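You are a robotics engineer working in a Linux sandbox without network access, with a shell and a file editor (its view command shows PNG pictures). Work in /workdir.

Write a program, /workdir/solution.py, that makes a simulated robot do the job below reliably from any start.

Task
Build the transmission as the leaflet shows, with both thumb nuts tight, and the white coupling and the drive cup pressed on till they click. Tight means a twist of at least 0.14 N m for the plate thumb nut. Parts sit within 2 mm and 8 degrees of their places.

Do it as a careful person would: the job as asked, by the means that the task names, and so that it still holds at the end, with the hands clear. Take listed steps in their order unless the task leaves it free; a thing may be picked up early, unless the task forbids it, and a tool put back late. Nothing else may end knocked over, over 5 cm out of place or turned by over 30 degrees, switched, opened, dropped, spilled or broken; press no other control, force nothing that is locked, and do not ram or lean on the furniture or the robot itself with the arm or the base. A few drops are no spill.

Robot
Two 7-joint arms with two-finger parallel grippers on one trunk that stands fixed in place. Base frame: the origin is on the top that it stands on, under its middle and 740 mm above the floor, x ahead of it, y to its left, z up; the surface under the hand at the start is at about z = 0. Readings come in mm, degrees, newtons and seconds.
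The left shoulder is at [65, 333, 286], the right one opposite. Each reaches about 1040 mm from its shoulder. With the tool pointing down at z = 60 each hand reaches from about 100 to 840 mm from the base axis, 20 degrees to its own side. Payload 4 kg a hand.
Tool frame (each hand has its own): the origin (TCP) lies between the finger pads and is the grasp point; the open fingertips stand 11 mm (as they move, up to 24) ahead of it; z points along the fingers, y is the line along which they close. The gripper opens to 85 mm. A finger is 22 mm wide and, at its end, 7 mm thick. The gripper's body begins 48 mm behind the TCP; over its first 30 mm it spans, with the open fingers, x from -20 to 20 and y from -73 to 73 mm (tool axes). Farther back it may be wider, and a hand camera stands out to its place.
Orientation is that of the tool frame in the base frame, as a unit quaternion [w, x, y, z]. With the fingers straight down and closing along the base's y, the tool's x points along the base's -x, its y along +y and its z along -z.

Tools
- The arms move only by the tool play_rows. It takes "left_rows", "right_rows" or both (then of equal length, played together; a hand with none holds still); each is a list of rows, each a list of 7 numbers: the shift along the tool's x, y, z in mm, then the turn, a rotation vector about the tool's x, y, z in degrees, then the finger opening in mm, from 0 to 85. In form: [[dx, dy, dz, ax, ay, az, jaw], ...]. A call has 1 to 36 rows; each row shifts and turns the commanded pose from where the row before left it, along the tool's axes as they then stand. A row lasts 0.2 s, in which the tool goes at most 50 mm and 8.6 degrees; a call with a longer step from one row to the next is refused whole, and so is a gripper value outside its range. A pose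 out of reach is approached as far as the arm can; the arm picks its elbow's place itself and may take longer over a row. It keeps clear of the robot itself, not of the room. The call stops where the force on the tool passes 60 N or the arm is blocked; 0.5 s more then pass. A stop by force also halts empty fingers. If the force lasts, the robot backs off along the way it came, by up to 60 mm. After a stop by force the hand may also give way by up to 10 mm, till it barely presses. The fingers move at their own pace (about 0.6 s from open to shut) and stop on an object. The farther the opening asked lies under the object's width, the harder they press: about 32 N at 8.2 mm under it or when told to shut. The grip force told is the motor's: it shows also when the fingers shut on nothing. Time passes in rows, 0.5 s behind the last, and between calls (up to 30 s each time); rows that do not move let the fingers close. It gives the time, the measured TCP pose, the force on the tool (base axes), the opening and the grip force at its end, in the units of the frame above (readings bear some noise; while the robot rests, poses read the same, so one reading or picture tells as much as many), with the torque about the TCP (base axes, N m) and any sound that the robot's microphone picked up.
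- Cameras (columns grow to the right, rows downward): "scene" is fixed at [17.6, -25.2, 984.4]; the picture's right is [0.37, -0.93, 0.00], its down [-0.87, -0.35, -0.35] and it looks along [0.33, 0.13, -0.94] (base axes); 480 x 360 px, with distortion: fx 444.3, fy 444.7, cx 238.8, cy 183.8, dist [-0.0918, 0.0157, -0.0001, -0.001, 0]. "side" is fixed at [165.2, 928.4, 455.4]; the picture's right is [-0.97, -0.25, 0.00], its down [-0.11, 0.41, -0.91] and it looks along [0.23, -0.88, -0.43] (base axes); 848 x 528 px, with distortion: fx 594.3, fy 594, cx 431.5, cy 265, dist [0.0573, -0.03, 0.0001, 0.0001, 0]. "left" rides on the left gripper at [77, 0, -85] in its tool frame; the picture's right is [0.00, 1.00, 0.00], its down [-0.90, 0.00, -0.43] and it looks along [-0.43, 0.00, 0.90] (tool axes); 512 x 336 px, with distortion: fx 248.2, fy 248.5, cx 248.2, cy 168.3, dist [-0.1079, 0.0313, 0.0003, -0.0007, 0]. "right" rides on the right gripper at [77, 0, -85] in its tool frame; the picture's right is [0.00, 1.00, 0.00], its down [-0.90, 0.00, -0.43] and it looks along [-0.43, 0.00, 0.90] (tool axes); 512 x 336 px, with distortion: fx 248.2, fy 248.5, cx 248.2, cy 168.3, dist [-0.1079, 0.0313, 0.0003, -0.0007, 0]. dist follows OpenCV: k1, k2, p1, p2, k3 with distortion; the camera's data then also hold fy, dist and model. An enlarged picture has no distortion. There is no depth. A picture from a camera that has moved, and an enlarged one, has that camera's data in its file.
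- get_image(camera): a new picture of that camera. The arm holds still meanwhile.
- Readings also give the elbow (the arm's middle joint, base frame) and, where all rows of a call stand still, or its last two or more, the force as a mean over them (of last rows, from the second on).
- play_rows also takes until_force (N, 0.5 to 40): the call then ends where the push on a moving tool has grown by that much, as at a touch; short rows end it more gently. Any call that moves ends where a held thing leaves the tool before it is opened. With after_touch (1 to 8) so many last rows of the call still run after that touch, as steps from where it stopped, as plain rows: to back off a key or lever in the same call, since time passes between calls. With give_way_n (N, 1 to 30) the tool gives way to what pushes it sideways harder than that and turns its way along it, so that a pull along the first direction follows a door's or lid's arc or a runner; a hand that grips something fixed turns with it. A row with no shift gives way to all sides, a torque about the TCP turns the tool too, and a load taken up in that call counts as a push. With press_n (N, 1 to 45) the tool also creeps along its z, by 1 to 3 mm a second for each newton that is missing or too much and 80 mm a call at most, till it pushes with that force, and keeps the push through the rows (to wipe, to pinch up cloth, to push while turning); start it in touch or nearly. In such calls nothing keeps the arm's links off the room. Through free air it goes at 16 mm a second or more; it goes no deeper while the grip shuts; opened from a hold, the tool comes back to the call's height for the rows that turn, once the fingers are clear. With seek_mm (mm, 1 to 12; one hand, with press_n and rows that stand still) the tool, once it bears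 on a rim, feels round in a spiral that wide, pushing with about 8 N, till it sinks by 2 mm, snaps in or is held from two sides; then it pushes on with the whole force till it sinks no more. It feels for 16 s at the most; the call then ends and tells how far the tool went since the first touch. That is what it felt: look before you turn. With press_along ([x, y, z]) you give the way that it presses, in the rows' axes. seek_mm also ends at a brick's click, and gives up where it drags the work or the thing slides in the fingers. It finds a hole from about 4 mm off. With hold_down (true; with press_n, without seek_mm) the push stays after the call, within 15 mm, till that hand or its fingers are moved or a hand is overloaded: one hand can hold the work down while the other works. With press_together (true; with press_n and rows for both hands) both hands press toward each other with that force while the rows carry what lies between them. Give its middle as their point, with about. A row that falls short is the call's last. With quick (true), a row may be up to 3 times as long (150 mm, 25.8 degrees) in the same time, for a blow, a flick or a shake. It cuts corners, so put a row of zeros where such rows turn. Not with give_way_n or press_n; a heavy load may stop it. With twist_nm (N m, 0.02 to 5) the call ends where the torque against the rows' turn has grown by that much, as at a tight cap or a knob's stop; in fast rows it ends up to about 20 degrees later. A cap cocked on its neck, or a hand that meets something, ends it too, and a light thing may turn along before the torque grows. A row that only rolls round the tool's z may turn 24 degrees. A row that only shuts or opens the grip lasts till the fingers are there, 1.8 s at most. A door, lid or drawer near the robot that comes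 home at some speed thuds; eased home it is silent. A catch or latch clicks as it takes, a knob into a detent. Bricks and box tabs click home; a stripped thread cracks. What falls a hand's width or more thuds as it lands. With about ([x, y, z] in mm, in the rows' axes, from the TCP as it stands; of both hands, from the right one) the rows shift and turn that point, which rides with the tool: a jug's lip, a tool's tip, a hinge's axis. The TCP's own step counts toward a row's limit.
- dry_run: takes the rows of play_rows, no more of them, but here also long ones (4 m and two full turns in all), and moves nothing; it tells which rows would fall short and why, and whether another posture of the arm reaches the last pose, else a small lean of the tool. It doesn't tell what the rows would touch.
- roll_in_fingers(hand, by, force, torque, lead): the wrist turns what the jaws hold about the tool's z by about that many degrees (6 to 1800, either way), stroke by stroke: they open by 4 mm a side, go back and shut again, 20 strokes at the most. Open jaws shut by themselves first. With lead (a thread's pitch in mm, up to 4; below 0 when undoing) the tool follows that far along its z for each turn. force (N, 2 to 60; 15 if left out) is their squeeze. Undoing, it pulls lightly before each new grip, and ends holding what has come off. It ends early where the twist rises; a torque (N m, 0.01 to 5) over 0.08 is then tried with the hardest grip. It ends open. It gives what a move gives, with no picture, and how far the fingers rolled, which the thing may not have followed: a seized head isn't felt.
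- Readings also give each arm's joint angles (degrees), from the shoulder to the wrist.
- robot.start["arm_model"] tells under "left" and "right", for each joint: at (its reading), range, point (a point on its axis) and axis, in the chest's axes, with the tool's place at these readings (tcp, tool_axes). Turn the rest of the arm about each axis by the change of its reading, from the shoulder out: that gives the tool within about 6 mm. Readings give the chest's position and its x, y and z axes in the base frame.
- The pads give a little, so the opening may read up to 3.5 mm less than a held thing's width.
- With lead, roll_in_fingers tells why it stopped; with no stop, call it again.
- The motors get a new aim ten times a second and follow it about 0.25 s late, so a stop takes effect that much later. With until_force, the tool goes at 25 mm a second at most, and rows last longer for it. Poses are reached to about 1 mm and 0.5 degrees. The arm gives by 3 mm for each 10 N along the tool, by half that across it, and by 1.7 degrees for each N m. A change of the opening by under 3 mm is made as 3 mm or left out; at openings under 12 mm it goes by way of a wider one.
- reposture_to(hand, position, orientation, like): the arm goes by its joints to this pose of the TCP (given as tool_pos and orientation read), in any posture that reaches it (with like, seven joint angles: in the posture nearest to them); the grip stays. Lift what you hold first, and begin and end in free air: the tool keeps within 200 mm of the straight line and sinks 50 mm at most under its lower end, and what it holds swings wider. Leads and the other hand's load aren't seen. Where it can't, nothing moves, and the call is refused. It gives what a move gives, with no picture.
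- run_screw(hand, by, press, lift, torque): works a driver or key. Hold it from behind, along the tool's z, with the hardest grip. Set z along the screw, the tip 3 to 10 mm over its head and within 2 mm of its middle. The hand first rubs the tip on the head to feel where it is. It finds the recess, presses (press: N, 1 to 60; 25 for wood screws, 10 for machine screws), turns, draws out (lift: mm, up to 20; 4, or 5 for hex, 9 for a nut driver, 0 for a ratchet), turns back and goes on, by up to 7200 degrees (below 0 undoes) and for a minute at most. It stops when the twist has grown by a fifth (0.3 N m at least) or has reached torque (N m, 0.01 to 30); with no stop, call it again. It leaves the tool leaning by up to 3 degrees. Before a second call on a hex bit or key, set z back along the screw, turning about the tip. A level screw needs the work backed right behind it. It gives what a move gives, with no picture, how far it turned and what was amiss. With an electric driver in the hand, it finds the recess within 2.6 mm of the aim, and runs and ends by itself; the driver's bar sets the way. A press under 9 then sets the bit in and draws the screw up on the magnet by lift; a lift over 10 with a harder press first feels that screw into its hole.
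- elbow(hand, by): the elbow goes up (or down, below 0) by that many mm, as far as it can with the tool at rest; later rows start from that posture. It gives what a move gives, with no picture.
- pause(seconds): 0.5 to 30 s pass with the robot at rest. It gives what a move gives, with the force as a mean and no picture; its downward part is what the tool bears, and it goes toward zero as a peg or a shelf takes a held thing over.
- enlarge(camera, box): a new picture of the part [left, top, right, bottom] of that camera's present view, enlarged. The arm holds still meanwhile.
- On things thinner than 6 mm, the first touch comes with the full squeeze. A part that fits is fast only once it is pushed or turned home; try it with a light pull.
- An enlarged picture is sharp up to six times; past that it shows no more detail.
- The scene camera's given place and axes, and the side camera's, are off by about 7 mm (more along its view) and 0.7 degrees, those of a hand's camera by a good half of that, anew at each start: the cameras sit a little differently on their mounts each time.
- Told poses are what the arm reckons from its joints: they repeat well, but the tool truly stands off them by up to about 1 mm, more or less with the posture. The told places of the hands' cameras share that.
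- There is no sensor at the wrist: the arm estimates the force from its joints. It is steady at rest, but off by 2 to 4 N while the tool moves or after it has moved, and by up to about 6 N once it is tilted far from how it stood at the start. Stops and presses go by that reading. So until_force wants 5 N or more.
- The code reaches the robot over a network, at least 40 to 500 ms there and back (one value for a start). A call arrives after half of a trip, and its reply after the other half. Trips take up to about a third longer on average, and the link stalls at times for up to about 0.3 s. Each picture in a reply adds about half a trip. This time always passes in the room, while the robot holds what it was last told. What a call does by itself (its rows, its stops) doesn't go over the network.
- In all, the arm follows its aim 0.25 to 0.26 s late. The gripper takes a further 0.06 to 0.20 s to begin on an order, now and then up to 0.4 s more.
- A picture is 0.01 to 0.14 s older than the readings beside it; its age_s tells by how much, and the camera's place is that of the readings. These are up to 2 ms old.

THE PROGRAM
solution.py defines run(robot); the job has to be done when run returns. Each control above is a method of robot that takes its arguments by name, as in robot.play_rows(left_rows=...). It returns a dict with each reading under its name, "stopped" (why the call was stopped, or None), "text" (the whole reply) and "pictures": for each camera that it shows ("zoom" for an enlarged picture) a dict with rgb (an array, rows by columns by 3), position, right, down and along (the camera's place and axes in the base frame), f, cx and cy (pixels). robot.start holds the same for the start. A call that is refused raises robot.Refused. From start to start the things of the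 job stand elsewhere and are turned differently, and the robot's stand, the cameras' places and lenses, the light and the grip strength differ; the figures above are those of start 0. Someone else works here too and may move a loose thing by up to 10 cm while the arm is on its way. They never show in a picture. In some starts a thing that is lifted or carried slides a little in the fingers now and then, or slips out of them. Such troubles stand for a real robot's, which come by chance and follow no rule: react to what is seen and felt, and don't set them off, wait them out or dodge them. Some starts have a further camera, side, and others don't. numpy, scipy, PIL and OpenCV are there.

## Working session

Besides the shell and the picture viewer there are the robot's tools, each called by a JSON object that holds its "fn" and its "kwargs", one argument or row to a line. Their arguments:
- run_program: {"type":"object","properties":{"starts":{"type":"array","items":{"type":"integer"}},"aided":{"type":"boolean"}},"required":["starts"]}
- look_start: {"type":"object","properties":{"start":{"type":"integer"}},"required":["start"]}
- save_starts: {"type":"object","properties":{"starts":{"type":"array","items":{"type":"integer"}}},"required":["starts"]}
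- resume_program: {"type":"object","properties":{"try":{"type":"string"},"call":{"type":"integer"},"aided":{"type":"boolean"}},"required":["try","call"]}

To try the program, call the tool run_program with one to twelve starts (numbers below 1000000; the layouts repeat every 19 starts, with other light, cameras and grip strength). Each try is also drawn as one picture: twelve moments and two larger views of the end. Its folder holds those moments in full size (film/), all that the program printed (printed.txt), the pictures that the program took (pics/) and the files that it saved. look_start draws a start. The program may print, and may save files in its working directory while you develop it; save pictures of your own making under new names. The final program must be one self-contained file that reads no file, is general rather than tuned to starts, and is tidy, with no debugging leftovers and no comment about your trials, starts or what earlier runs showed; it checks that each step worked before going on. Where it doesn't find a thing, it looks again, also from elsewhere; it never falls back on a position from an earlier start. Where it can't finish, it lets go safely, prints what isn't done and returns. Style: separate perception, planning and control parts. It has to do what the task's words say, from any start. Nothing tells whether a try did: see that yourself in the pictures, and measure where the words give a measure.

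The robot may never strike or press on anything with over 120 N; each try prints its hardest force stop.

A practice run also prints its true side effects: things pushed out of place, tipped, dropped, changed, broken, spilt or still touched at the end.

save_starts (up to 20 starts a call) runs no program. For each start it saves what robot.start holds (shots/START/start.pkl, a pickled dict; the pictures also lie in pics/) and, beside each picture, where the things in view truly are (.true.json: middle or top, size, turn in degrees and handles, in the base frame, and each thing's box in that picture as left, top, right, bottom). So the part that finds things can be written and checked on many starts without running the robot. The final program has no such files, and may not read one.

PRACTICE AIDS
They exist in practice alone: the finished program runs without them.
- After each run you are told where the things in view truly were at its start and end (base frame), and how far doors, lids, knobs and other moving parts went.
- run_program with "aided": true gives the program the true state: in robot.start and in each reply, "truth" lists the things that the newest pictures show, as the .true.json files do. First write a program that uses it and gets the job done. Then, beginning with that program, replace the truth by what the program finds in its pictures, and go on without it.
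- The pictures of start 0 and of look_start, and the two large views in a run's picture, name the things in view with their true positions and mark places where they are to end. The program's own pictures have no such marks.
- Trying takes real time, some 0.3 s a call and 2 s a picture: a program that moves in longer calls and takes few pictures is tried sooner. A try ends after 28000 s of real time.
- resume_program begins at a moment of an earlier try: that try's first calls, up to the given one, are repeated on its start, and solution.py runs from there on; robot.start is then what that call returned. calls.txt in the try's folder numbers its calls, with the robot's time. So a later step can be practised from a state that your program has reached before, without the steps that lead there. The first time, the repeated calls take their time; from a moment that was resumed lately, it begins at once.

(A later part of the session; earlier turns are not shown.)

```bash
cd /workdir; cat src/a_head.py src/b_kit.py src/c_see.py
```

```text
"""Builds the crawler transmission shown on the leaflet, with two arms and their hand cameras.

Parts of this file: geometry, the kit, perception, planning, control and the job.
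Lengths are in mm and angles in degrees; a pose is a 4 x 4 matrix.
"""
import contextlib
import itertools
import math
from dataclasses import dataclass, field
from enum import IntEnum
from functools import cache, cached_property

import cv2
import numpy as np
from scipy import ndimage, optimize
from scipy.spatial.transform import Rotation


class Trouble(Exception):
    """A step did not go as planned, and may be tried again."""


class NoWay(Trouble):
    """The arm can't get to where it was meant to go."""


class GiveUp(Exception):
    """The job cannot be finished."""


# ======================================================================================
# Geometry
# ======================================================================================

def frame(rotation=np.eye(3), position=(0, 0, 0)):
    pose = np.eye(4)
    pose[:3, :3], pose[:3, 3] = rotation, position
    return pose


def inverse(pose):
    return np.linalg.inv(pose)


def apply(pose, points):
    return np.asarray(points) @ pose[:3, :3].T + pose[:3, 3]


def shift(x=0.0, y=0.0, z=0.0):
    return frame(position=(x, y, z))


def turn(axis, degrees):
    return frame(Rotation.from_euler(axis, degrees, degrees=True).as_matrix())


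def twist(step):
    """The pose for a shift (first three numbers) and a rotation vector (last three)."""
    return frame(Rotation.from_rotvec(step[3:], degrees=True).as_matrix(), step[:3])


def untwist(pose):
    return np.r_[pose[:3, 3], Rotation.from_matrix(pose[:3, :3]).as_rotvec(degrees=True)]


def unit(vectors):
    return vectors / (np.linalg.norm(vectors, axis=-1, keepdims=True) + 1e-12)


def angle_between(a, b):
    return math.degrees(math.acos(np.clip(np.dot(a, b), -1, 1)))


def lean(pose):
    """The angle between a pose's z and the vertical."""
    return angle_between(pose[:3, 2], (0, 0, 1))


def heading(pose):
    return math.degrees(math.atan2(pose[1, 0], pose[0, 0]))


def along(start, end):
    """A pose at the start whose z points to the end."""
    return frame(Rotation.align_vectors([end - start], [(0, 0, 1)])[0].as_matrix(), start)


def spun_like(pose, other):
    """The pose, turned about its z so that its x comes nearest to the other's."""
    return pose @ turn("z", heading(inverse(pose) @ other))


def grid(*axes):
    return np.stack(np.meshgrid(*axes, indexing="ij"), -1).reshape(-1, len(axes)).astype(float)


def span(reach, step):
    count = math.ceil(reach / step)
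    return np.arange(-count, count + 1) * step


def circle(radius, z, x=0.0):
    """Edge samples (point and tangent) on a level circle."""
    angle = np.linspace(0, 2 * np.pi, max(16, int(5 * radius)), endpoint=False)
    cos, sin = np.cos(angle), np.sin(angle)
    return np.stack([x + radius * cos, radius * sin, z + 0 * angle, -sin, cos, 0 * angle], 1)


def line(start, end, step):
    start, end = np.array(start, float), np.array(end, float)
    count = max(2, int(np.linalg.norm(end - start) / step))
    share = (np.arange(count) + 0.5)[:, None] / count
    return np.hstack([start + share * (end - start), np.tile(unit(end - start), (count, 1))])


def polygon(corners, z, step=2.5):
    return np.vstack([line((*a, z), (*b, z), step) for a, b in zip(corners, corners[1:] + corners[:1])])


class Shape:
    """A union of upright cylinders (x, y, radius, z0, z1) and boxes (low corner, high corner),
    with its sharp edges and, from the lowest up, its bores (x, radius, z0, z1)."""

    def __init__(self, edges=(), cylinders=(), boxes=(), bores=()):
        self.edges = np.vstack([np.zeros((0, 6)), *edges])
        self.cylinders, self.bores = list(cylinders), list(bores)
        self.boxes = [(np.array(low, float), np.array(high, float)) for low, high in boxes]
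        bounds = self.boxes + [((x - r, y - r, z0), (x + r, y + r, z1)) for x, y, r, z0, z1 in self.cylinders]
        self.low, self.high = np.min([b[0] for b in bounds], 0), np.max([b[1] for b in bounds], 0)
        self.middle = (self.low + self.high) / 2
        self.size = np.linalg.norm(self.high - self.low) / 2

    def corners(self):
        return grid(*zip(self.low, self.high))

    def distance(self, points):
        """The distance of points from the solid; below zero inside it."""
        nearest = np.full(points.shape[:-1], np.inf)
        gaps = [np.maximum(low - points, points - high) for low, high in self.boxes]
        for x, y, radius, z0, z1 in self.cylinders:
            gaps.append(np.stack([np.hypot(points[..., 0] - x, points[..., 1] - y) - radius,
                                  np.maximum(z0 - points[..., 2], points[..., 2] - z1)], -1))
        for gap in gaps:
            outside = np.sqrt((np.maximum(gap, 0) ** 2).sum(-1))
            nearest = np.minimum(nearest, outside + np.minimum(gap.max(-1), 0))
        return nearest

    def relief(self, points):
        """The height of the solid's top, straight over or under points."""
        flat, level = points[..., :2], np.full(points.shape[:-1], -np.inf)
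        tops = [(((flat > low[:2]) & (flat < high[:2])).all(-1), high[2]) for low, high in self.boxes]
        tops += [(np.linalg.norm(flat - (x, y), axis=-1) < radius, z1) for x, y, radius, _, z1 in self.cylinders]
        for within, top in tops:
            level[within & (level < top)] = top
        for x, radius, z0, z1 in reversed(self.bores):
            level[(np.linalg.norm(flat - (x, 0), axis=-1) < radius) & (level == z1)] = z0
        return level

    def hides(self, points, eye, margin):
        """Which points the solid, grown by a margin, hides from the eye."""
        points, hidden = points.copy(), np.zeros(len(points), bool)
        for x, radius, z0, z1 in self.bores:
            within = (np.hypot(points[:, 0] - x, points[:, 1]) < radius + 0.1) & \
                     (points[:, 2] > z0 - 0.1) & (points[:, 2] < z1)
            inner = points[within]
            points[within] = inner + (eye - inner) * ((z1 - inner[:, 2]) / (eye[2] - inner[:, 2]))[:, None]
            hidden |= within & (np.hypot(points[:, 0] - x, points[:, 1]) > radius + 0.1)
        ray = eye - points + 1e-9
        for low, high in self.boxes:
            a, b = (low - margin - points) / ray, (high + margin - points) / ray
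            hidden |= np.maximum(np.minimum(a, b).max(1), 0) < np.minimum(np.maximum(a, b).min(1), 1)
        for x, y, radius, z0, z1 in self.cylinders:
            a, b = (z0 - margin - points[:, 2]) / ray[:, 2], (z1 + margin - points[:, 2]) / ray[:, 2]
            enter, leave = np.maximum(np.minimum(a, b), 0), np.minimum(np.maximum(a, b), 1)
            off, flat = points[:, :2] - (x, y), ray[:, :2]
            closest = np.clip(-(off * flat).sum(1) / (flat ** 2).sum(1), enter, leave)
            hidden |= (enter < leave) & (((off + closest[:, None] * flat) ** 2).sum(1) < (radius + margin) ** 2)
        return hidden

    def outline(self, eye):
        """Samples of the edges and silhouettes that an eye sees."""
        samples = [self.edges]
        for x, y, radius, z0, z1 in self.cylinders:
            away = math.hypot(eye[0] - x, eye[1] - y)
            if away > radius + 0.15 * abs(eye[2] - z1):
                for side in (-1, 1):
                    angle = math.atan2(eye[1] - y, eye[0] - x) + side * math.acos(radius / away)
                    foot = (x + radius * math.cos(angle), y + radius * math.sin(angle))
                    step = 1.2 * math.hypot(away, eye[2] - z1) / away
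                    samples.append(line((*foot, z0), (*foot, z1), step))
        samples = np.vstack(samples)
        return samples[~self.hides(samples[:, :3], eye, -0.15)]


@dataclass(eq=False)
class Solid:
    shape: Shape
    pose: np.ndarray

    @property
    def middle(self):
        return apply(self.pose, self.shape.middle)

    def corners(self):
        return apply(self.pose, self.shape.corners())

    def distance(self, points):
        return self.shape.distance(apply(inverse(self.pose), points))

    def hides(self, points, eye, margin=0.7):
        back = inverse(self.pose)
        return self.shape.hides(apply(back, points), apply(back, eye), margin)


def gap(points, solids, radii=0.0):
    """The least distance from points, or from balls round them, to solids."""
    least = 60.0
    low, high = points.min(0), points.max(0)
    for solid in solids:
        middle = solid.middle
        if np.linalg.norm(np.clip(middle, low, high) - middle) < solid.shape.size + np.max(radii) + least:
            least = min(least, (solid.distance(points) - radii).min())
    return least
# ======================================================================================
# The kit and the robot's own measures
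# ======================================================================================

POCKETS = (-39.0, -11.0, 29.0)  # along the base, from its MOTOR end
STUDS = (-74.0, 74.0)
LOWER_TOP, UPPER_TOP, PLATE_THICKNESS, POCKET_DEPTH, STUD_TOP = 24.0, 63.0, 8.0, 4.0, 69.0
MAT_TOP, PEG_SHOULDER, PLATE_REST = 7.0, 14.0, 15.0
PITCH = 1.0  # of the studs' thread
HUB_FOOT = 8.7  # how far a shaft stands out under its hub
CUP_FIT, COUPLING_FIT = 8.0, 7.2  # how far it goes into them


Colour = IntEnum("Colour", "WOOD MAT RED BLUE BRASS GREY BLACK GLARE OTHER", start=0)


def plate_shape(bottom, on_block):
    """One of the two red plates; the lower one comes with its block and studs."""
    top = bottom + PLATE_THICKNESS
    floor = top - POCKET_DEPTH
    centres = ((72, 12), (-72, 12), (-72, -12), (72, -12))
    rim = [(x + 15.9 * math.cos(a), y + 15.9 * math.sin(a)) for quarter, (x, y) in enumerate(centres)
           for a in np.radians(90 * quarter + 22.5 * np.arange(5))]
    edges = [polygon(rim, top), polygon(rim, bottom)]
    edges += [circle(r, z, x) for x in POCKETS for r, z in ((11.55, top), (6.5, floor), (6.5, bottom))]
    bores = [(x, *bore) for x in POCKETS for bore in ((6.5, bottom, floor), (11.55, floor, top))]
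    boxes = [((-87.9, -12, bottom), (87.9, 12, top)), ((-72, -27.9, bottom), (72, 27.9, top))]
    cylinders = [(x, y, 15.7, bottom, top) for x, y in centres]
    if on_block:
        edges.append(polygon([(97.6, 41.8), (-97.6, 41.8), (-97.6, -41.8), (97.6, -41.8)], bottom - 0.4, 4))
        edges += [circle(2.05, STUD_TOP, x) for x in STUDS]
        boxes.append(((-97.6, -41.8, 0), (97.6, 41.8, bottom - 0.4)))
        cylinders += [(x, 0, 2.9, top, STUD_TOP - 1) for x in STUDS]
    else:
        edges += [circle(3.6, z, x) for x in STUDS for z in (top, bottom)]
        bores += [(x, 3.6, bottom, top) for x in STUDS]
    return Shape(edges, cylinders, boxes, bores)


def round_shape(cylinders, rims):
    return Shape([circle(*rim) for rim in rims], [(0, 0, *cylinder) for cylinder in cylinders])


def gear_shape(radius, height):
    return round_shape([(3.75, 1.1, height - 1.1), (5.85, HUB_FOOT, 35), (radius, 15, 27)],
                       [(2.65, height), (3.75, height - 1.1), (5.85, 35), (5.85, 27), (radius, 27),
                        (radius, 15), (5.85, 15), (5.85, HUB_FOOT), (3.75, 1.1), (2.65, 0)])


@dataclass(eq=False)
class Kind:
    """A sort of part. Its frame has the origin in the middle of its foot and z along its axis."""
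    name: str
    shape: Shape
    height: float
    zones: tuple = ()          # where it may be gripped, the best first: (z0, z1, width)
    hold: float = 8.0          # the length of contact with the pads that is wanted
    drop: float = 0.0          # how far over its seat it may be let go
    reversible: bool = False   # whether either end may be the top
    most_tilt: float = 90.0    # the largest angle between tool and axis when it is fitted
    colours: tuple = ()        # its own colour first, then those of shade and reflections
    rests: tuple = ()          # the leans in which it can lie when it isn't upright
    evident: float = 0.23      # the score that tells it in its slot from the empty slot
    crisp: float = 1.0         # how much of its outline shows as a clean edge; teeth don't


STEEL = (Colour.GREY, Colour.BLACK, Colour.WOOD, Colour.MAT, Colour.RED)
BRASS = (Colour.BRASS, Colour.GREY, Colour.BLACK, Colour.WOOD, Colour.OTHER)
BLACK = (Colour.BLACK, Colour.GREY)
BASE = Kind("base", plate_shape(LOWER_TOP - PLATE_THICKNESS, True), STUD_TOP)
PLATE = Kind("upper plate", plate_shape(0, False), 8, ((0, 8, 56),), most_tilt=0, evident=0.4)
BEARING = Kind("bearing", round_shape([(10.95, 0, 7)], [(r, z) for r in (10.82, 9.48, 5.6, 4.46) for z in (0, 7)]),
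               7, ((0, 7, 22),), 4.2, 2.5, True, 22, (Colour.BLUE, *STEEL), (30, 90), 0.45)
SMALL_GEAR = Kind("small gear", gear_shape(12.95, 56), 56, ((37, 55, 7.5), (15, 27, 23)), 15,
                  colours=BRASS, rests=(63, 90, 105), crisp=0.85)
IDLER_GEAR = Kind("idler gear", gear_shape(16.95, 48), 48, ((37, 47, 7.5), (15, 27, 31)), 10,
                  colours=STEEL, rests=(52, 90, 119), crisp=0.75)
LARGE_GEAR = Kind("large gear", gear_shape(24.9, 56), 56, ((37, 55, 7.5), (15, 27, 47)), 15,
                  colours=BLACK, rests=(37, 90, 124), crisp=0.7)
SLEEVE = Kind("sleeve", round_shape([(7.9, 0, 31)], [(r, z) for r in (7.85, 4.16) for z in (0, 31)]),
              31, ((0, 31, 15.5),), 14, reversible=True, colours=STEEL, rests=(30, 90))
NUT = Kind("thumb nut", round_shape([(8.9, 0, 13), (9.9, 2.5, 13)],
                                    [(9.9, 13), (3.22, 13), (9.9, 2.5), (8.85, 0), (3.85, 0)]),
           13, ((1, 13, 20),), 8, 4.0, most_tilt=40, colours=BRASS, rests=(34, 90, 180))
CUP = Kind("drive cup", round_shape([(8.95, 0, 21)], [(8.83, 21), (6.73, 21), (5.95, 20.2), (8.9, 0), (4, 0)]),
           21, ((0, 21, 18),), 12, colours=BLACK, rests=(30, 90, 180))
COUPLING = Kind("coupling", round_shape([(8, 0, 9.4), (5.5, 9.4, 13.9)],
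                                        [(8, 0), (8, 3.9), (8, 5.8), (8, 9.4), (5.5, 13.9), (4.5, 15), (4, 0)]),
                15, ((0, 9.4, 16),), 7, 2.5, most_tilt=40, colours=(Colour.GREY,), rests=(30, 90, 180))
GEARS, FASTENED = (SMALL_GEAR, IDLER_GEAR, LARGE_GEAR), (NUT, CUP, COUPLING)
PEGGED = {BEARING: PEG_SHOULDER, PLATE: PLATE_REST}  # the levels at which they are laid out on pegs
ROUND_KINDS = (BEARING, *GEARS, SLEEVE, *FASTENED)


@dataclass(eq=False)
class Part(Solid):
    kind: Kind = None
    score: float = 0.0
    unsure: bool = False  # whether it wants a close look before anything is planned for it


def part_at(kind, pose, score=0.0):
    return Part(kind.shape, pose, kind, score)


def end_for_end(pose, kind):
    return pose @ shift(z=kind.height) @ turn("x", 180)


@dataclass(eq=False)
class Slot:
    """A part's place in the finished transmission, in the base's frame."""
    name: str
    kind: Kind
    x: float
    z: float
    host: Kind     # what it goes on or into
    mouth: float   # the height at which its foot first meets the assembly
    filled: bool = False
< truncated lines 343-455 >
..., 55), np.percentile(warm[:, 1], 40)
    return np.median(warm[np.linalg.norm(warm - tint, axis=1) < 0.11], 0)


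def colour_classes(rgb, wood):
    """Sorts the pixels by their tint against the table's, which takes the camera's colour cast out."""
    red, blue = np.moveaxis(tints(rgb) - wood, -1, 0)
    light = rgb[..., 1]
    classes = np.full(light.shape, Colour.OTHER, np.uint8)
    classes[(abs(red + 0.1) < 0.13) & (abs(blue - 0.25) < 0.2)] = Colour.GREY
    classes[(abs(red) < 0.25) & (blue < -0.1)] = Colour.BRASS
    classes[(abs(red) < 0.09) & (blue > -0.18) & (blue < 0.12)] = Colour.WOOD
    classes[(red < -0.1) & (blue > 0.5)] = Colour.BLUE
    classes[np.hypot(red + 0.39, blue - 0.34) < 0.14] = Colour.MAT
    bare = light[(classes == Colour.WOOD) | (classes == Colour.MAT)]
    usual, bright = np.percentile(bare, (50, 85)) if len(bare) > 500 else (150, 180)
    classes[light < 0.36 * usual] = Colour.BLACK
    classes[light > min(1.25 * bright, 249)] = Colour.GLARE
    classes[(red > 0.3) & (blue > 0)] = Colour.RED
    return classes


def camera_pose(picture):
    axes = np.stack([picture["right"], picture["down"], picture["along"]], 1)
    return frame(Rotation.from_matrix(axes).as_matrix(), picture["position"])


class Camera:
    """A hand camera: its lens, its mounting on the tool and the tint that the table has in it."""

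    def __init__(self, picture, reading):
        self.lens, self.pairs = picture, []
        self.correction, self.wood = np.eye(4), None
        self.learn(picture, reading)

    def learn(self, picture, reading):
        """The camera's place is told more exactly than the tool's. From all pairs of the two so far,
        this tells the mounting from the bias of the tool's readings."""
        self.pairs.append((reading, camera_pose(picture)))
        tools, cameras = np.array(self.pairs).swapaxes(0, 1)
        rows = np.vstack([*(np.hstack([tool[:3, :3], np.eye(3)]) for tool in tools), np.diag([0.3, 0.3, 3], 3)[:3]])
        offsets = np.r_[(cameras - tools)[:, :3, 3].ravel(), 0, 0, 0]
        place, self.bias = np.linalg.lstsq(rows, offsets, rcond=None)[0].reshape(2, 3)
        self.mount = frame(Rotation.from_matrix((inverse(tools) @ cameras)[:, :3, :3]).mean().as_matrix(), place)

    @property
    def size(self):
        return np.array(self.lens["rgb"].shape[1::-1], float)

    def pixels(self, points, tool):
        local = apply(inverse(tool @ self.mount @ self.correction), points)
        flat = local[:, :2] / np.maximum(local[:, 2:], 30)
        square = np.minimum((flat ** 2).sum(1, keepdims=True), 2)
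        k1, k2 = self.lens.get("dist", (0, 0))[:2]
        return flat * (1 + k1 * square + k2 * square ** 2) * self.lens["f"] + (self.lens["cx"], self.lens["cy"])

    def would_show(self, points, tool, hiders):
        """The share of the points that a picture from a tool pose would show."""
        pixels, eye = self.pixels(points, tool), (tool @ self.mount @ self.correction)[:3, 3]
        shown = ((pixels > 8) & (pixels < self.size - 8)).all(1)
        for solid in hiders:
            shown &= ~solid.hides(points, eye)
        return shown.mean()

    def box_around(self, points, tool):
        """The part of the picture that holds the points, as far as the camera's field does."""
        pixels, whole = self.pixels(points, tool), self.size
        low, high = np.clip(pixels.min(0), 0, whole), np.clip(pixels.max(0), 0, whole)
        size = whole * np.clip(((high - low + 6) / whole).max(), 1 / 6, 1)
        corner = np.clip((low + high - size) / 2, 0, whole - size)
        return [*corner, *(corner + size)]


class View:
    """An enlarged picture with its pinhole camera and the solids of the hand that stand in it."""

    def __init__(self, picture, camera, blockers=()):
        self.rgb, self.focal = picture["rgb"], picture["f"]
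        self.centre = np.array([picture["cx"], picture["cy"]])
        self.told, self.camera, self.blockers = camera_pose(picture), camera, blockers
        self.tables = {}

    @cached_property
    def slopes(self):
        return slopes(self.rgb, 0.8)

    @cached_property
    def colours(self):
        return colour_classes(self.rgb, self.camera.wood)

    @property
    def pose(self):
        return self.told @ self.camera.correction

    @property
    def tool(self):
        return self.told @ inverse(self.camera.mount)

    @property
    def eye(self):
        return self.pose[:3, 3]

    def project(self, points):
        local = apply(inverse(self.pose), points)
        return self.centre + self.focal * local[..., :2] / np.maximum(local[..., 2:], 1)

    def on_level(self, pixels, z):
        """Where the rays through pixels meet the level z."""
        flat = (np.asarray(pixels, float) - self.centre) / self.focal
        rays = np.concatenate([flat, np.ones_like(flat[..., :1])], -1) @ self.pose[:3, :3].T
        return self.eye + rays * (z - self.eye[2]) / rays[..., 2:]

    def grain(self, point):
        """The size of a pixel at a point."""
        return max(apply(inverse(self.pose), point)[2], 1) / self.focal

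    def shows(self, points, hiders=()):
        pixels, eye = self.project(points), self.eye
        shown = ((pixels > 3) & (pixels < np.array(self.rgb.shape[1::-1]) - 4)).all(-1)
        rays = unit(points - eye)
        for solid in (*self.blockers, *hiders):
            way = solid.middle - eye
            near = shown & (way @ way - (rays @ way) ** 2 < (solid.shape.size + 2) ** 2)
            if near.any():
                shown[near] = ~solid.hides(points[near], eye)
        return shown

    def outline(self, shape, pose, hiders=()):
        """The shape's visible edge samples: points, tangents and normals in the picture."""
        samples = shape.outline(apply(inverse(pose), self.eye))
        points, tangents = apply(pose, samples[:, :3]), samples[:, 3:] @ pose[:3, :3].T
        shown = self.shows(points, hiders)
        points, tangents = points[shown], tangents[shown]
        normals = unit(self.project(points + 0.1 * tangents) - self.project(points))[:, ::-1] * (1, -1)
        return points, tangents, normals

    def distinct(self, points):
        """Which samples count as evidence: one of those that fall together, as on a face that is seen edge-on."""
        if not len(points):
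            return np.zeros(0, int)
        cells = np.round(self.project(points) * self.grain(points.mean(0)) / 1.1)
        return np.sort(np.unique(cells @ (1, 1e5), return_index=True)[1])

    def match(self, shape, pose, hiders, reach):
        """For each edge sample: its point, the way across the edge, how far along that way
        the best edge in the picture lies, and how clear that edge is."""
        points, tangents, normals = self.outline(shape, pose, hiders)
        across = unit(np.cross(points - self.eye, tangents))
        if not len(points):
            return points, across, np.zeros(0), np.zeros(0)
        grain = self.grain(points.mean(0))
        reach = max(reach, 1.5 * grain)
        steps = span(reach, 0.6 * grain)
        pixels = self.project(points[:, None] + across[:, None] * steps[:, None])
        profile = edge_strength(*(sample(slope, pixels) for slope in self.slopes), *normals.T[:, :, None, None])
        before, here, after = profile[:, :-2], profile[:, 1:-1], profile[:, 2:]
        clear = np.where((here >= before) & (here > after), here ** 2 / (here ** 2 + EDGE_LEVEL ** 2), 0)
        best = np.arange(len(points)), (clear * here ** 0.25 * np.exp(-1.5 * (steps[1:-1] / reach) ** 2)).argmax(1)
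        bend = np.minimum(before[best] - 2 * here[best] + after[best], -1e-9)
        offset = steps[1:-1][best[1]] + 0.3 * grain * np.clip((before[best] - after[best]) / bend, -1, 1)
        return points, across, offset, clear[best]

    def silhouette(self, shape, pose):
        """The pixels that a round part covers."""
        covered = np.zeros(self.rgb.shape[:2], np.uint8)
        for _, _, radius, z0, z1 in shape.cylinders:
            rims = apply(pose, np.vstack([circle(radius, z0), circle(radius, z1)])[:, :3])
            cv2.fillConvexPoly(covered, cv2.convexHull(np.round(self.project(rims)).astype(np.int32)), 1)
        return covered

    def edge_table(self, scale):
        """For each edge direction, a reduced map that is near 1 close to such an edge."""
        if scale not in self.tables:
            small = cv2.resize(self.rgb, None, fx=1 / scale, fy=1 / scale, interpolation=cv2.INTER_AREA)
            gx, gy = slopes(small, 0.7)
            maps = []
            for angle in np.arange(DIRECTIONS) * np.pi / DIRECTIONS:
                strength = edge_strength(gx, gy, math.cos(angle), math.sin(angle)) ** 2
                clear = strength / (strength + (1.5 * EDGE_LEVEL) ** 2)
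                maps.append(np.pad((clear + cv2.dilate(clear, np.ones((3, 3)))) / 2, 1))
            self.tables[scale] = np.array(maps, np.float32)
        return self.tables[scale]

    def support(self, shape, pose, shifts, grain, hiders=(), most=150):
        """For each shift of the pose, the mean edge evidence along the outline; and its samples' count."""
        points, _, normals = self.outline(shape, pose, hiders)
        chosen = self.distinct(points)
        count = len(chosen)
        if not count:
            return np.zeros(len(shifts)), 0
        chosen = chosen[np.linspace(0, count - 1, min(count, most)).astype(int)]
        points, normals = points[chosen], normals[chosen]
        scale = max(1, round(grain / self.grain(points.mean(0))))
        table = self.edge_table(scale)
        _, rows, columns = table.shape
        local = apply(inverse(self.pose), points).T.astype(np.float32)
        moved = (shifts @ self.pose[:3, :3]).T.astype(np.float32)[:, :, None]
        zoom = np.float32(self.focal / scale) / (local[2] + moved[2])
        cx, cy = np.float32((self.centre + 0.5) / scale + 1)
        column = np.clip((local[0] + moved[0]) * zoom + cx, 0, columns - 1).astype(np.int32)
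        row = np.clip((local[1] + moved[1]) * zoom + cy, 0, rows - 1).astype(np.int32)
        layer = np.round(np.arctan2(normals[:, 1], normals[:, 0]) * DIRECTIONS / np.pi).astype(np.int32) % DIRECTIONS
        return table.ravel()[(layer * rows + row) * columns + column].mean(1), count


def search(shape, poses, shifts, views, grain, hiders=()):
    """Of all the poses, each moved by all the shifts, the one that the edges support best.
    There may be one table of shifts for all poses or one for each."""
    best, best_score = poses[0], -1
    for pose, shifts in zip(poses, np.broadcast_to(shifts, (len(poses), *np.shape(shifts)[-2:]))):
        found = [view.support(shape, pose, shifts, grain, hiders) for view in views]
        scores = sum(evidence * count for evidence, count in found) / (sum(count for _, count in found) + 20)
        if scores.max() > best_score:
            best, best_score = shift(*shifts[scores.argmax()]) @ pose, scores.max()
    return best


def levers(points, across, pivot):
    """How a small twist of the pivot's frame moves edge points across their edges."""
    local, way = apply(inverse(pivot), points), across @ pivot[:3, :3]
    return np.hstack([way, np.radians(np.cross(local, way))])


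def robust_step(rows, offsets, weights, now, spread, reach):
    """The least-squares step that moves samples onto their edges, held to zero by the spread."""
    step, prior = np.zeros(len(now)), 1 / np.asarray(spread, float) ** 2
    for width in (reach, reach / 2, reach / 3, reach / 3):
        trust = 4 * weights / (1 + ((rows @ step - offsets) / width) ** 2)
        step = np.linalg.solve(rows.T @ (rows * trust[:, None]) + np.diag(prior),
                               rows.T @ (offsets * trust) - prior * now)
    return step


def fit(shape, pose, views, spread, hiders=(), reaches=(1.5, 1.0, 0.7, 0.5, 0.4), expected=None, axes=np.eye(4)):
    """Refines a pose. The spread tells how far, along and about the axes, it may differ from the expected."""
    expected = pose if expected is None else expected
    anchor = frame(axes[:3, :3], apply(expected, shape.middle))
    for reach in reaches:
        found = map(np.concatenate, zip(*(view.match(shape, pose, hiders, reach) for view in views)))
        points, across, offsets, weights = found
        pivot = pose @ inverse(expected) @ anchor
        now = untwist(inverse(anchor) @ pivot)
        step = robust_step(levers(points, across, pivot), offsets, weights, now, spread, reach)
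        pose = pivot @ twist(step) @ inverse(pivot) @ pose
    return pose


def on_edges(shape, pose, views, hiders, tolerance):
    """For each sample of a shape's visible outline, how well it lies on an edge in the pictures."""
    found = [np.zeros(0)]
    for view in views:
        width = max(tolerance, view.grain(apply(pose, shape.middle)))
        points, _, offsets, weights = view.match(shape, pose, hiders, 1.5 * width)
        found.append((weights * np.exp(-0.5 * (offsets / width) ** 2))[view.distinct(points)])
    return np.concatenate(found)


def agreement(shape, pose, views, hiders=(), tolerance=0.35):
    """The share of a shape's visible outline that lies on edges in the pictures."""
    evidence = on_edges(shape, pose, views, hiders, tolerance)
    return evidence.sum() / (len(evidence) + 15)


def calibrate(camera, views, base, hiders):
    """Corrects a hand camera's mounting from several views of the base. Returns the base's pose."""
    shape, shifts, seen = BASE.shape, grid(span(21, 1.5), span(21, 1.5), span(8, 4)), []
    camera.correction = np.eye(4)
    for view in views:
        rough = search(shape, [base @ turn("z", a) for a in (-2, 0, 2)], shifts, [view], 1.2, hiders)
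        seen.append(fit(shape, rough, [view], (20, 20, 20, 0.3, 0.3, 5), hiders, (4, 3, 2, 1.5, 1, 0.7)))
    rows = np.vstack([np.hstack([np.eye(3)[:, :2], -view.told[:3, :3]]) for view in views])
    places = np.concatenate([pose[:3, 3] for pose in seen])
    trust = np.ones(len(places))
    for _ in range(5):
        solution = np.linalg.lstsq(rows * trust[:, None], places * trust, rcond=None)[0]
        trust = 1 / np.hypot(1, rows @ solution - places)
    spin = np.median([heading(inverse(base) @ pose) for pose in seen])
    level = shift(*solution[:2]) @ turn("z", heading(base) + spin)
    state = np.r_[np.zeros(6), solution[2:], np.zeros(3)]
    spread = (20, 20, 0.05, 0.01, 0.01, 5, 10, 10, 10, 0.5, 0.5, 0.5)
    for reach in (3, 2.5, 2, 1.5, 1, 0.7, 0.6, 0.5):
        base, camera.correction, found = level @ twist(state[:6]), twist(state[6:]), []
        for view in views:
            points, across, offsets, weights = view.match(shape, base, hiders, reach)
            rows = np.hstack([levers(points, across, base), -levers(points, across, view.pose)])
            found.append((rows, offsets, weights))
        state = state + robust_step(*map(np.concatenate, zip(*found)), state, spread, reach)
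    camera.correction = twist(state[6:])
    return level @ twist(state[:6])
```

```bash
cd /workdir; sed -n 112,200p src/b_kit.py; sed -n 1,40p src/c_see.py
```

```text
    """A part's place in the finished transmission, in the base's frame."""
    name: str
    kind: Kind
    x: float
    z: float
    host: Kind     # what it goes on or into
    mouth: float   # the height at which its foot first meets the assembly
    filled: bool = False
    done: bool = False

    def pose(self, base):
        return base @ shift(self.x, 0, self.z)

    def part(self, base):
        return part_at(self.kind, self.pose(base))


def leaflet_steps():
    """The slots in the leaflet's order."""
    shafts, ends = list(zip(("motor", "idler", "axle"), POCKETS)), list(zip(("motor", "axle"), STUDS))
    gears = list(zip(GEARS, POCKETS))
    lower, upper = LOWER_TOP - POCKET_DEPTH, UPPER_TOP - POCKET_DEPTH
    gear_foot = lower + BEARING.height - HUB_FOOT
    shaft_top = gear_foot + SMALL_GEAR.height
    return [*(Slot(f"lower {name} bearing", BEARING, x, lower, BASE, LOWER_TOP) for name, x in shafts),
            *(Slot(gear.name, gear, x, gear_foot, BEARING, lower + BEARING.height) for gear, x in gears),
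            *(Slot(f"sleeve at the {name} end", SLEEVE, x, LOWER_TOP, BASE, STUD_TOP) for name, x in ends),
            Slot("upper plate", PLATE, 0, UPPER_TOP - PLATE_THICKNESS, BASE, shaft_top),
            *(Slot(f"upper {name} bearing", BEARING, x, upper, PLATE, shaft_top) for name, x in shafts),
            *(Slot(f"thumb nut at the {name} end", NUT, x, UPPER_TOP, BASE, STUD_TOP) for name, x in ends),
            Slot("drive cup", CUP, POCKETS[2], shaft_top - CUP_FIT, BEARING, shaft_top),
            Slot("coupling", COUPLING, POCKETS[0], shaft_top - COUPLING_FIT, BEARING, shaft_top)]


def box(low, high, pose=np.eye(4)):
    return Solid(Shape(boxes=[(low, high)]), pose)


def post(radius, bottom, top, pose):
    return Solid(Shape(cylinders=[(0, 0, radius, bottom, top)]), pose)


def leaflet_stand(foot, width):
    """The leaning leaflet and the room behind it, from the middle of its front edge."""
    return box((0, -width / 2, -20), (250, width / 2, 305), foot @ turn("y", 25))


COLUMNS = {hand: Solid(Shape(cylinders=[(0, 0, 49, 0, 200), (0, 0, 64, 200, 345)]), shift(60, y))
           for hand, y in (("left", 330), ("right", -330))}
MAST = [post(52, 0, 85, shift()), box((-110, -28, 80), (77, 28, 108)), post(22, 0, 1000, shift(z=105) @ turn("y", -14))]
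TOOL_DOWN = turn("y", 180)
FULL_OPENING, PAD_HALF_WIDTH, PAD_LENGTH, WRIST_LENGTH = 85.0, 11.0, 37.5, 310.0


def fingertip(opening):
    """How far the fingertips stand ahead of the TCP."""
    return math.sqrt(57.15 ** 2 - (opening / 2 - 6) ** 2) - 32.85


@cache
def finger_shape(opening):
    """The fingers and their links, as they block the hand camera's view."""
    half, tip = opening / 2, fingertip(opening)
    boxes = []
    for side in (-1, 1):
        for width, inner, outer, near, far in ((11, 0, 7.5, 0, 38), (7.5, 7, 13, 6, 42), (14, 2, 31, 37, 56),
                                               (20, -8, 42, 56, 75)):
            y = sorted((side * (half + inner), side * (half + outer)))
            boxes.append(((-width, y[0], tip - far), (width, y[1], tip - near)))
    return Shape(boxes=boxes)


@cache
def hand_points(opening):
    """Points on the surface of the hand, in the tool's frame; close together at the fingertips."""
    body = [((-20, -73, -97), (20, 73, -48)), ((-38, -38, -175), (38, 38, -95)), ((-57, -15, -122), (-35, 15, -82)),
            ((35, -14, -118), (97, 14, -82)), ((30, -46, -175), (79, 46, -125))]
    found = []
    for low, high in finger_shape(opening).boxes + body:
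        step = 4.5 if high[2] > fingertip(opening) - 10 else 14
        points = grid(*(np.linspace(a, b, 2 * math.ceil((b - a) / step / 2) + 1) for a, b in zip(low, high)))
        found.append(points[(np.isclose(points, low) | np.isclose(points, high)).sum(1) >= 2 - (step < 5)])
    return np.vstack(found)


# ======================================================================================
# Perception: fitting the kit's shapes to the edges in pictures
# ======================================================================================

EDGE_LEVEL = 0.012  # the slope of root brightness, per pixel, that counts as half an edge
DIRECTIONS = 12


def slopes(rgb, blur):
    root = cv2.GaussianBlur(np.sqrt(rgb.astype(np.float32) / 255), (0, 0), blur)
    return cv2.Sobel(root, -1, 1, 0, scale=1 / 8), cv2.Sobel(root, -1, 0, 1, scale=1 / 8)


def edge_strength(gx, gy, nx, ny):
    """How much more the colour changes along the normal (nx, ny) than across it."""
    along, across = gx * nx + gy * ny, gy * nx - gx * ny
    return np.maximum(np.sqrt((along ** 2).sum(-1)) - np.sqrt((across ** 2).sum(-1)), 0)


def sample(image, pixels, method=cv2.INTER_LINEAR):
    """The image's values at a table of pixel places."""
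    pixels = pixels.astype(np.float32)
    return cv2.remap(image, pixels[..., 0], pixels[..., 1], method)


def tints(rgb):
    """The logarithms of red and of blue over green."""
    soft = cv2.GaussianBlur(rgb, (0, 0), 0.8).astype(np.float32) + 4
    return np.log(soft[..., ::2] / soft[..., 1:2])


def wood_tint(views):
    """The tint of the table, as the commonest warm one in pictures of it."""
    found = np.concatenate([tints(view.rgb)[::4, ::4].reshape(-1, 2) for view in views])
    warm = found[(found[:, 0] - found[:, 1] > 0.15) & (found[:, 0] < 0.5)]
    tint = np.percentile(warm[:, 0], 55), np.percentile(warm[:, 1], 40)
    return np.median(warm[np.linalg.norm(warm - tint, axis=1) < 0.11], 0)


def colour_classes(rgb, wood):
```

```bash
cd /workdir; sed -n 1,300p src/d_scene.py
```

```text
# ======================================================================================
# Perception: what lies on the table
# ======================================================================================

CELL = 2.0
CLUTTER_TOP = 19.0
SURE, LIKELY = 0.45, 0.2  # scores of a part that needs no second guess, and of one that counts at all


def misfit(part, seat):
    """How far a part is beside a seat and over it, and how much it leans."""
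    off = apply(inverse(seat), part.middle) - part.shape.middle
    tilt = lean(inverse(seat) @ part.pose)
    return math.hypot(*off[:2]), off[2], min(tilt, 180 - tilt) if part.kind.reversible else tilt


@dataclass(eq=False)
class Scene:
    """What is known of the table and the things on it."""
    right: float = -430.0  # the table's edges, beyond which there may be walls
    left: float = 430.0
    far: float = 600.0
    leaflet: Solid = None
    mats: list = field(default_factory=list)
    leads: list = field(default_factory=list)
    clutter: list = field(default_factory=list)
    base: np.ndarray = None
    loose: list = field(default_factory=list)
    slots: list = field(default_factory=leaflet_steps)
    doubt: np.ndarray = None                      # a place round which things may have changed
    mistaken: list = field(default_factory=list)  # guesses of parts that a close look did not bear out
    failed: list = field(default_factory=list)    # tool poses at which something went wrong
    awkward: list = field(default_factory=list)   # places at which a part could not be gripped

    def floor(self, points):
        """The height of the table or mat under points."""
        level = np.zeros(points.shape[:-1])
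        for mat in self.mats:
            level[mat.distance(points * (1, 1, 0) + (0, 0, 1)) <= 0] = MAT_TOP
        return level

    def relief(self, points):
        """The height of the table, mat or assembly under points."""
        tops = [part.shape.relief(apply(inverse(part.pose), points)) + part.pose[2, 3] for part in self.assembly()]
        return np.max([self.floor(points), *tops], 0)

    def assembly(self, without=None):
        if self.base is None:
            return []
        return [part_at(BASE, self.base)] + [s.part(self.base) for s in self.slots if s.filled and s is not without]

    def covered(self):
        return any(slot.filled and slot.kind is PLATE for slot in self.slots)

    def on_assembly(self, part):
        return self.base is not None and self.relief(part.middle[None])[0] > MAT_TOP

    def fixtures(self):
        return [*COLUMNS.values(), *MAST] + [self.leaflet] * (self.leaflet is not None)

    def obstacles(self):
        return self.fixtures() + self.assembly() + self.loose + self.clutter + self.leads

    def needed(self, kind):
        return sum(slot.kind is kind and not slot.filled for slot in self.slots)

    def missing(self, kind):
        return max(0, self.needed(kind) - sum(part.kind is kind for part in self.loose))

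    def refuted(self, part):
        """How often a guess like this one has come to nothing."""
        return sum(guess.kind is part.kind and math.dist(guess.middle, part.middle) < 11 for guess in self.mistaken)

    def claim(self):
        """Gives the loose parts that seem to have landed in an empty slot of their kind to that slot."""
        for slot, part in itertools.product(self.slots, self.loose):
            if part.kind is slot.kind and not slot.filled and part in self.loose:
                if (np.abs(misfit(part, slot.pose(self.base))) < (3, 4.5, 15)).all():
                    slot.filled = True
                    self.loose.remove(part)

    def question(self, slot):
        """Asks for a new look at what a slot's part has to go on, and at its surroundings."""
        self.doubt = slot.pose(self.base)[:3, 3]
        for other in self.slots:
            hosts = other.kind is slot.host and abs(other.x - slot.x) < 1 and slot.z - other.z < 10
            if other.filled and (hosts or slot.kind is PLATE and other.kind in (*GEARS, SLEEVE)):
                other.done = False

    def at_hand(self, kind):
        """The loose parts of a kind; one that lies on the assembly has to go first."""
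        parts = [part for part in self.loose if part.kind is kind]
        return [part for part in parts if self.on_assembly(part)] or parts


class Overhead:
    """A map of one level over the table, with each colour's share of the views that show a cell."""

    def __init__(self, views, hiders, level=MAT_TOP):
        fields = [view.on_level(grid(*((0, size) for size in view.rgb.shape[1::-1])), level) for view in views]
        low, high = np.vstack(fields).min(0) // CELL * CELL, np.vstack(fields).max(0)
        xs, ys = np.arange(max(low[0], -40), min(high[0], 760), CELL), np.arange(max(low[1], -800), min(high[1], 800), CELL)
        self.cells = grid(xs, ys, [level]).reshape(len(xs), len(ys), 3)
        votes = np.zeros((len(Colour), len(xs), len(ys)), np.float32)
        for view, corners in zip(views, fields):
            i, j = np.nonzero(np.outer((xs > corners[:, 0].min()) & (xs < corners[:, 0].max()),
                                       (ys > corners[:, 1].min()) & (ys < corners[:, 1].max())))
            shown = view.shows(self.cells[i, j], hiders)
            i, j = i[shown], j[shown]
            columns, rows = np.round(view.project(self.cells[i, j])).astype(int).T
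            votes[view.colours[rows, columns], i, j] += 1 / view.grain(corners.mean(0)) ** 2
        self.seen = votes.sum(0) > 0
        self.shares = votes / np.maximum(votes.sum(0), 1e-6)
        self.bare = self.shares[Colour.WOOD] + self.shares[Colour.MAT] > 0.55

    def blobs(self, mask, thinnest, smallest):
        """The cells of each patch in a mask, the largest first."""
        size = round(thinnest / CELL)
        labels, _ = ndimage.label(ndimage.binary_opening(mask, np.ones((size, size))))
        found = [self.cells[where][labels[where] == number]
                 for number, where in enumerate(ndimage.find_objects(labels), 1)]
        return sorted((cells for cells in found if len(cells) * CELL ** 2 >= smallest), key=len, reverse=True)

    def on_table(self, scene):
        x, y = self.cells[..., 0], self.cells[..., 1]
        return self.seen & (y > scene.right + 8) & (y < scene.left - 8) & (x < scene.far - 8)


def rectangle(cells):
    """The pose (x along the long side), length and width of the smallest rectangle round cells."""
    (x, y), (length, width), angle = cv2.minAreaRect(cells[:, :2].astype(np.float32))
    if width > length:
        length, width, angle = width, length, angle + 90
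    return shift(x, y) @ turn("z", angle), length + CELL, width + CELL


def slab(cells, rim, top):
    pose, length, width = rectangle(cells)
    return box((-length / 2 - rim, -width / 2 - rim, -10), (length / 2 + rim, width / 2 + rim, top), pose)


def on_mats(scene, chart):
    """The cells that lie within a mat's wooden rim."""
    inside = scene.floor(chart.cells) > 0
    return ndimage.binary_erosion(inside, iterations=4) & chart.seen


def read_room(scene, views):
    """Finds the table's edges, the mats, the leads and the leaflet."""
    chart = Overhead(views, [*COLUMNS.values(), *MAST])

    def extent(axis, share):
        bare = chart.bare.sum(1 - axis) / np.maximum(chart.seen.sum(1 - axis), 50)
        places = np.moveaxis(chart.cells, axis, 0)[ndimage.median_filter(bare, 9) > share, 0, axis]
        return places.min(), places.max()

    (scene.right, scene.left), scene.far = extent(1, 0.45), extent(0, 0.25)[1]
    teal = ndimage.binary_closing(chart.shares[Colour.MAT] >= 0.5, np.ones((5, 5)))
    scene.mats = [slab(cells, 2.5, MAT_TOP) for cells in chart.blobs(teal, 6, 5000)]
    bright = chart.shares[[Colour.BLUE, Colour.BRASS, Colour.OTHER]].sum(0) > 0.4
    scene.leads = [slab(cells, 6, CLUTTER_TOP) for cells in chart.blobs(bright & on_mats(scene, chart), 2, 400)
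                   if rectangle(cells)[1] > 130]
    for cells in chart.blobs(chart.on_table(scene) & ~chart.bare, 10, 24000)[:1]:
        rows = np.unique(cells[:, 1])
        front = np.array([cells[cells[:, 1] == y, 0].min() for y in rows])
        slope = np.median((front[40:] - front[:-40]) / (rows[40:] - rows[:-40]))
        offset = np.median(front - slope * rows)
        edge = rows[abs(front - slope * rows - offset) < 10]
        middle = (edge[0] + edge[-1]) / 2
        foot = shift(offset + slope * middle - 2, middle) @ turn("z", -math.degrees(math.atan(slope)))
        scene.leaflet = leaflet_stand(foot, (edge[-1] - edge[0]) * math.hypot(1, slope) + 8)


def views_of(point, views, hiders=(), most=3):
    """The views that show a place best: those with the finest grain that hold its surroundings too."""
    around = point + grid((-14, 0, 14), (-14, 0, 14), (0, 15))
    shares = [view.shows(around, hiders).mean() for view in views]
    ranked = sorted((view.grain(point) / share ** 3, k) for k, (view, share) in enumerate(zip(views, shares))
                    if share > 0.4)
    chosen = []
    for _, k in ranked:
        if all(np.linalg.norm(views[k].eye - other.eye) > 10 for other in chosen):
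            chosen.append(views[k])
    return chosen[:most]


def colour_share(colours, points, views, hiders=()):
    """The share of the visible points that have one of the colours."""
    seen = [sample(view.colours, view.project(points)[None], cv2.INTER_NEAREST)[0][view.shows(points, hiders)]
            for view in views]
    return np.isin(np.concatenate(seen), colours).sum() / max(sum(map(len, seen)), 1)


def red_patches(chart):
    return chart.blobs(ndimage.binary_closing(chart.shares[Colour.RED] >= 0.4, np.ones((5, 5))), 10, 3000)


def find_plate(kind, views, scene, hiders):
    """The base or the loose upper plate: the red patch that its outline fits best."""
    best = None
    for cells in red_patches(Overhead(views, hiders)):
        rough, _, _ = rectangle(cells)
        ends = apply(rough, [(-60, 0, 20), (0, 0, 20), (60, 0, 20)])
        chosen = list(dict.fromkeys(view for end in ends for view in views_of(end, views, hiders, 2)))
        levels = [0] if kind is BASE else [PLATE_REST, scene.floor(ends).max()]
        for level, flip in itertools.product(levels, (0, 180)):
            poses = [shift(z=level) @ rough @ turn("z", flip + a) for a in span(4, 2)]
            pose = search(kind.shape, poses, grid(span(24, 2), span(24, 2), [0]), chosen, 2, hiders)
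            pose = fit(kind.shape, pose, chosen, (5, 5, 0.3, 0.1, 0.1, 3), hiders, (4, 3, 2, 1.5, 1))
            score = agreement(kind.shape, pose, chosen, hiders, 2 if kind is BASE else 1)
            margin = apply(pose, grid(span(80, 8), (-35, 35), [16 if kind is BASE else 0]))
            on_block = colour_share((Colour.WOOD, Colour.MAT), margin, chosen) < 0.5
            if score > (best.score if best else LIKELY) and on_block == (kind is BASE):
                best = part_at(kind, pose, score)
    return best


def red_evidence(view, scene, place):
    """A map of the distance from red in a view, and the rays to the red near a place that the base's isn't."""
    red = view.colours == Colour.RED
    spots = view.on_level(np.argwhere(red[::9, ::9])[:, ::-1] * 9, LOWER_TOP - PLATE_THICKNESS / 2)
    lower = Solid(PLATE.shape, scene.base @ shift(z=LOWER_TOP - PLATE_THICKNESS))
    spots = spots[(lower.distance(spots) > 6) & (np.linalg.norm((spots - place)[:, :2], axis=1) < 140)]
    distances = cv2.distanceTransform(np.uint8(~red), cv2.DIST_L2, 3) * view.grain(place)
    return distances, unit(spots[view.shows(spots, scene.fixtures())] - view.eye)


def cover_red(start, views, evidence):
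    """The plate's pose near a start in which it lies on red in all views, and covers what red is unexplained."""
    face, middle = grid(span(80, 16), (-22, 22), [PLATE_THICKNESS / 2]), PLATE.shape.middle

    def residuals(step):
        pose, found = start @ twist(step), []
        for view, (distances, rays) in zip(views, evidence):
            eye, ways = apply(inverse(pose), view.eye), rays @ pose[:3, :3]
            hits = eye + ways * (middle[2] - eye[2]) / ways[:, 2:]
            pixels = view.project(apply(pose, face))
            found += [ndimage.map_coordinates(distances, pixels.T[::-1], float, order=1),
                      np.maximum(PLATE.shape.distance(hits), 0) / 3]
        return np.concatenate(found)

    return start @ twist(optimize.least_squares(residuals, np.zeros(6), x_scale=10, loss="soft_l1", max_nfev=30).x)


def seek_fallen_plate(views, scene):
    """Poses of the upper plate as it may lie askew on other things."""
    hiders = scene.fixtures() + scene.assembly()
    for level in (15, 45, 75):
        for cells in red_patches(Overhead(views, scene.fixtures(), level)):
            rough, place = shift(z=level) @ rectangle(cells)[0], cells.mean(0)
            chosen = [view for view in views if view.shows(cells[::20]).mean() > 0.2]
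            evidence = [red_evidence(view, scene, place) for view in chosen]
            if sum(len(rays) for _, rays in evidence) < 30:
                continue
            pose = cover_red(rough, chosen, evidence)
            for flip in (0, 180):
                found = fit(PLATE.shape, pose @ turn("z", flip), chosen, (9, 9, 9, 9, 5, 5), hiders, (5, 4, 3, 2, 1.5, 1))
                yield part_at(PLATE, found, agreement(PLATE.shape, found, chosen, hiders, 1))


def on_edge(kind, pose):
    """Whether a pose is that of a bearing on its rim, which shows little of its blue."""
    return kind is BEARING and 60 < lean(pose) < 120


def colour_match(kind, pose, views, crowded):
    """How well a part's silhouette holds its colours and, unless it is crowded, stands out from the table."""
    if kind is PLATE:
        return 1.0
    fitting, own, apart = [], [], []
    colour = Colour.GREY if on_edge(kind, pose) else kind.colours[0]
    for view in views:
        covered = view.silhouette(kind.shape, pose)
        size = 2 * max(1, round(1.2 / view.grain(pose[:3, 3]))) + 1
        grown = cv2.dilate(covered, np.ones((size, size)))
        inside = view.colours[covered > 0]
        outside = view.colours[cv2.dilate(grown, np.ones((size, size))) > grown]
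        if len(inside) > 50 and len(outside):
            fitting.append(np.isin(inside, (*kind.colours, Colour.GLARE)).mean())
            own.append((inside == colour).mean() + 0.4 * (inside == Colour.GLARE).mean())
            apart.append(max(np.isin(outside, (Colour.WOOD, Colour.MAT, Colour.RED)).mean(), 0.7 * crowded))
    if not own:
        return 0.0
    proof = min(max(own) / 0.25, 1)
    return np.mean(fitting) * (0.6 + 0.4 * proof) * (0.3 + 0.7 * np.mean(apart))


def doubles(part, other):
    """Whether a guess is so near a known part of its kind that it may be a second reading of that one."""
    x, y, z = part.middle - other.middle
    return other.shape is part.shape and math.hypot(x, y) < 13 and abs(z) < 22


def rated(kind, pose, views, scene, hiders):
    """A guess with its score: by edges, by colours and by how usual such a pose is."""
    part, room = part_at(kind, pose), gap(apply(pose, kind.shape.edges[::3, :3]), hiders)
    usual = 1 if lean(pose) < 10 else 0.85 if lean(pose) < 150 else 0.75
    if kind is BEARING and pose[2, 3] < PEG_SHOULDER - 3.5:
        usual *= 0.85
    if on_edge(kind, pose) and scene.on_assembly(part):
```

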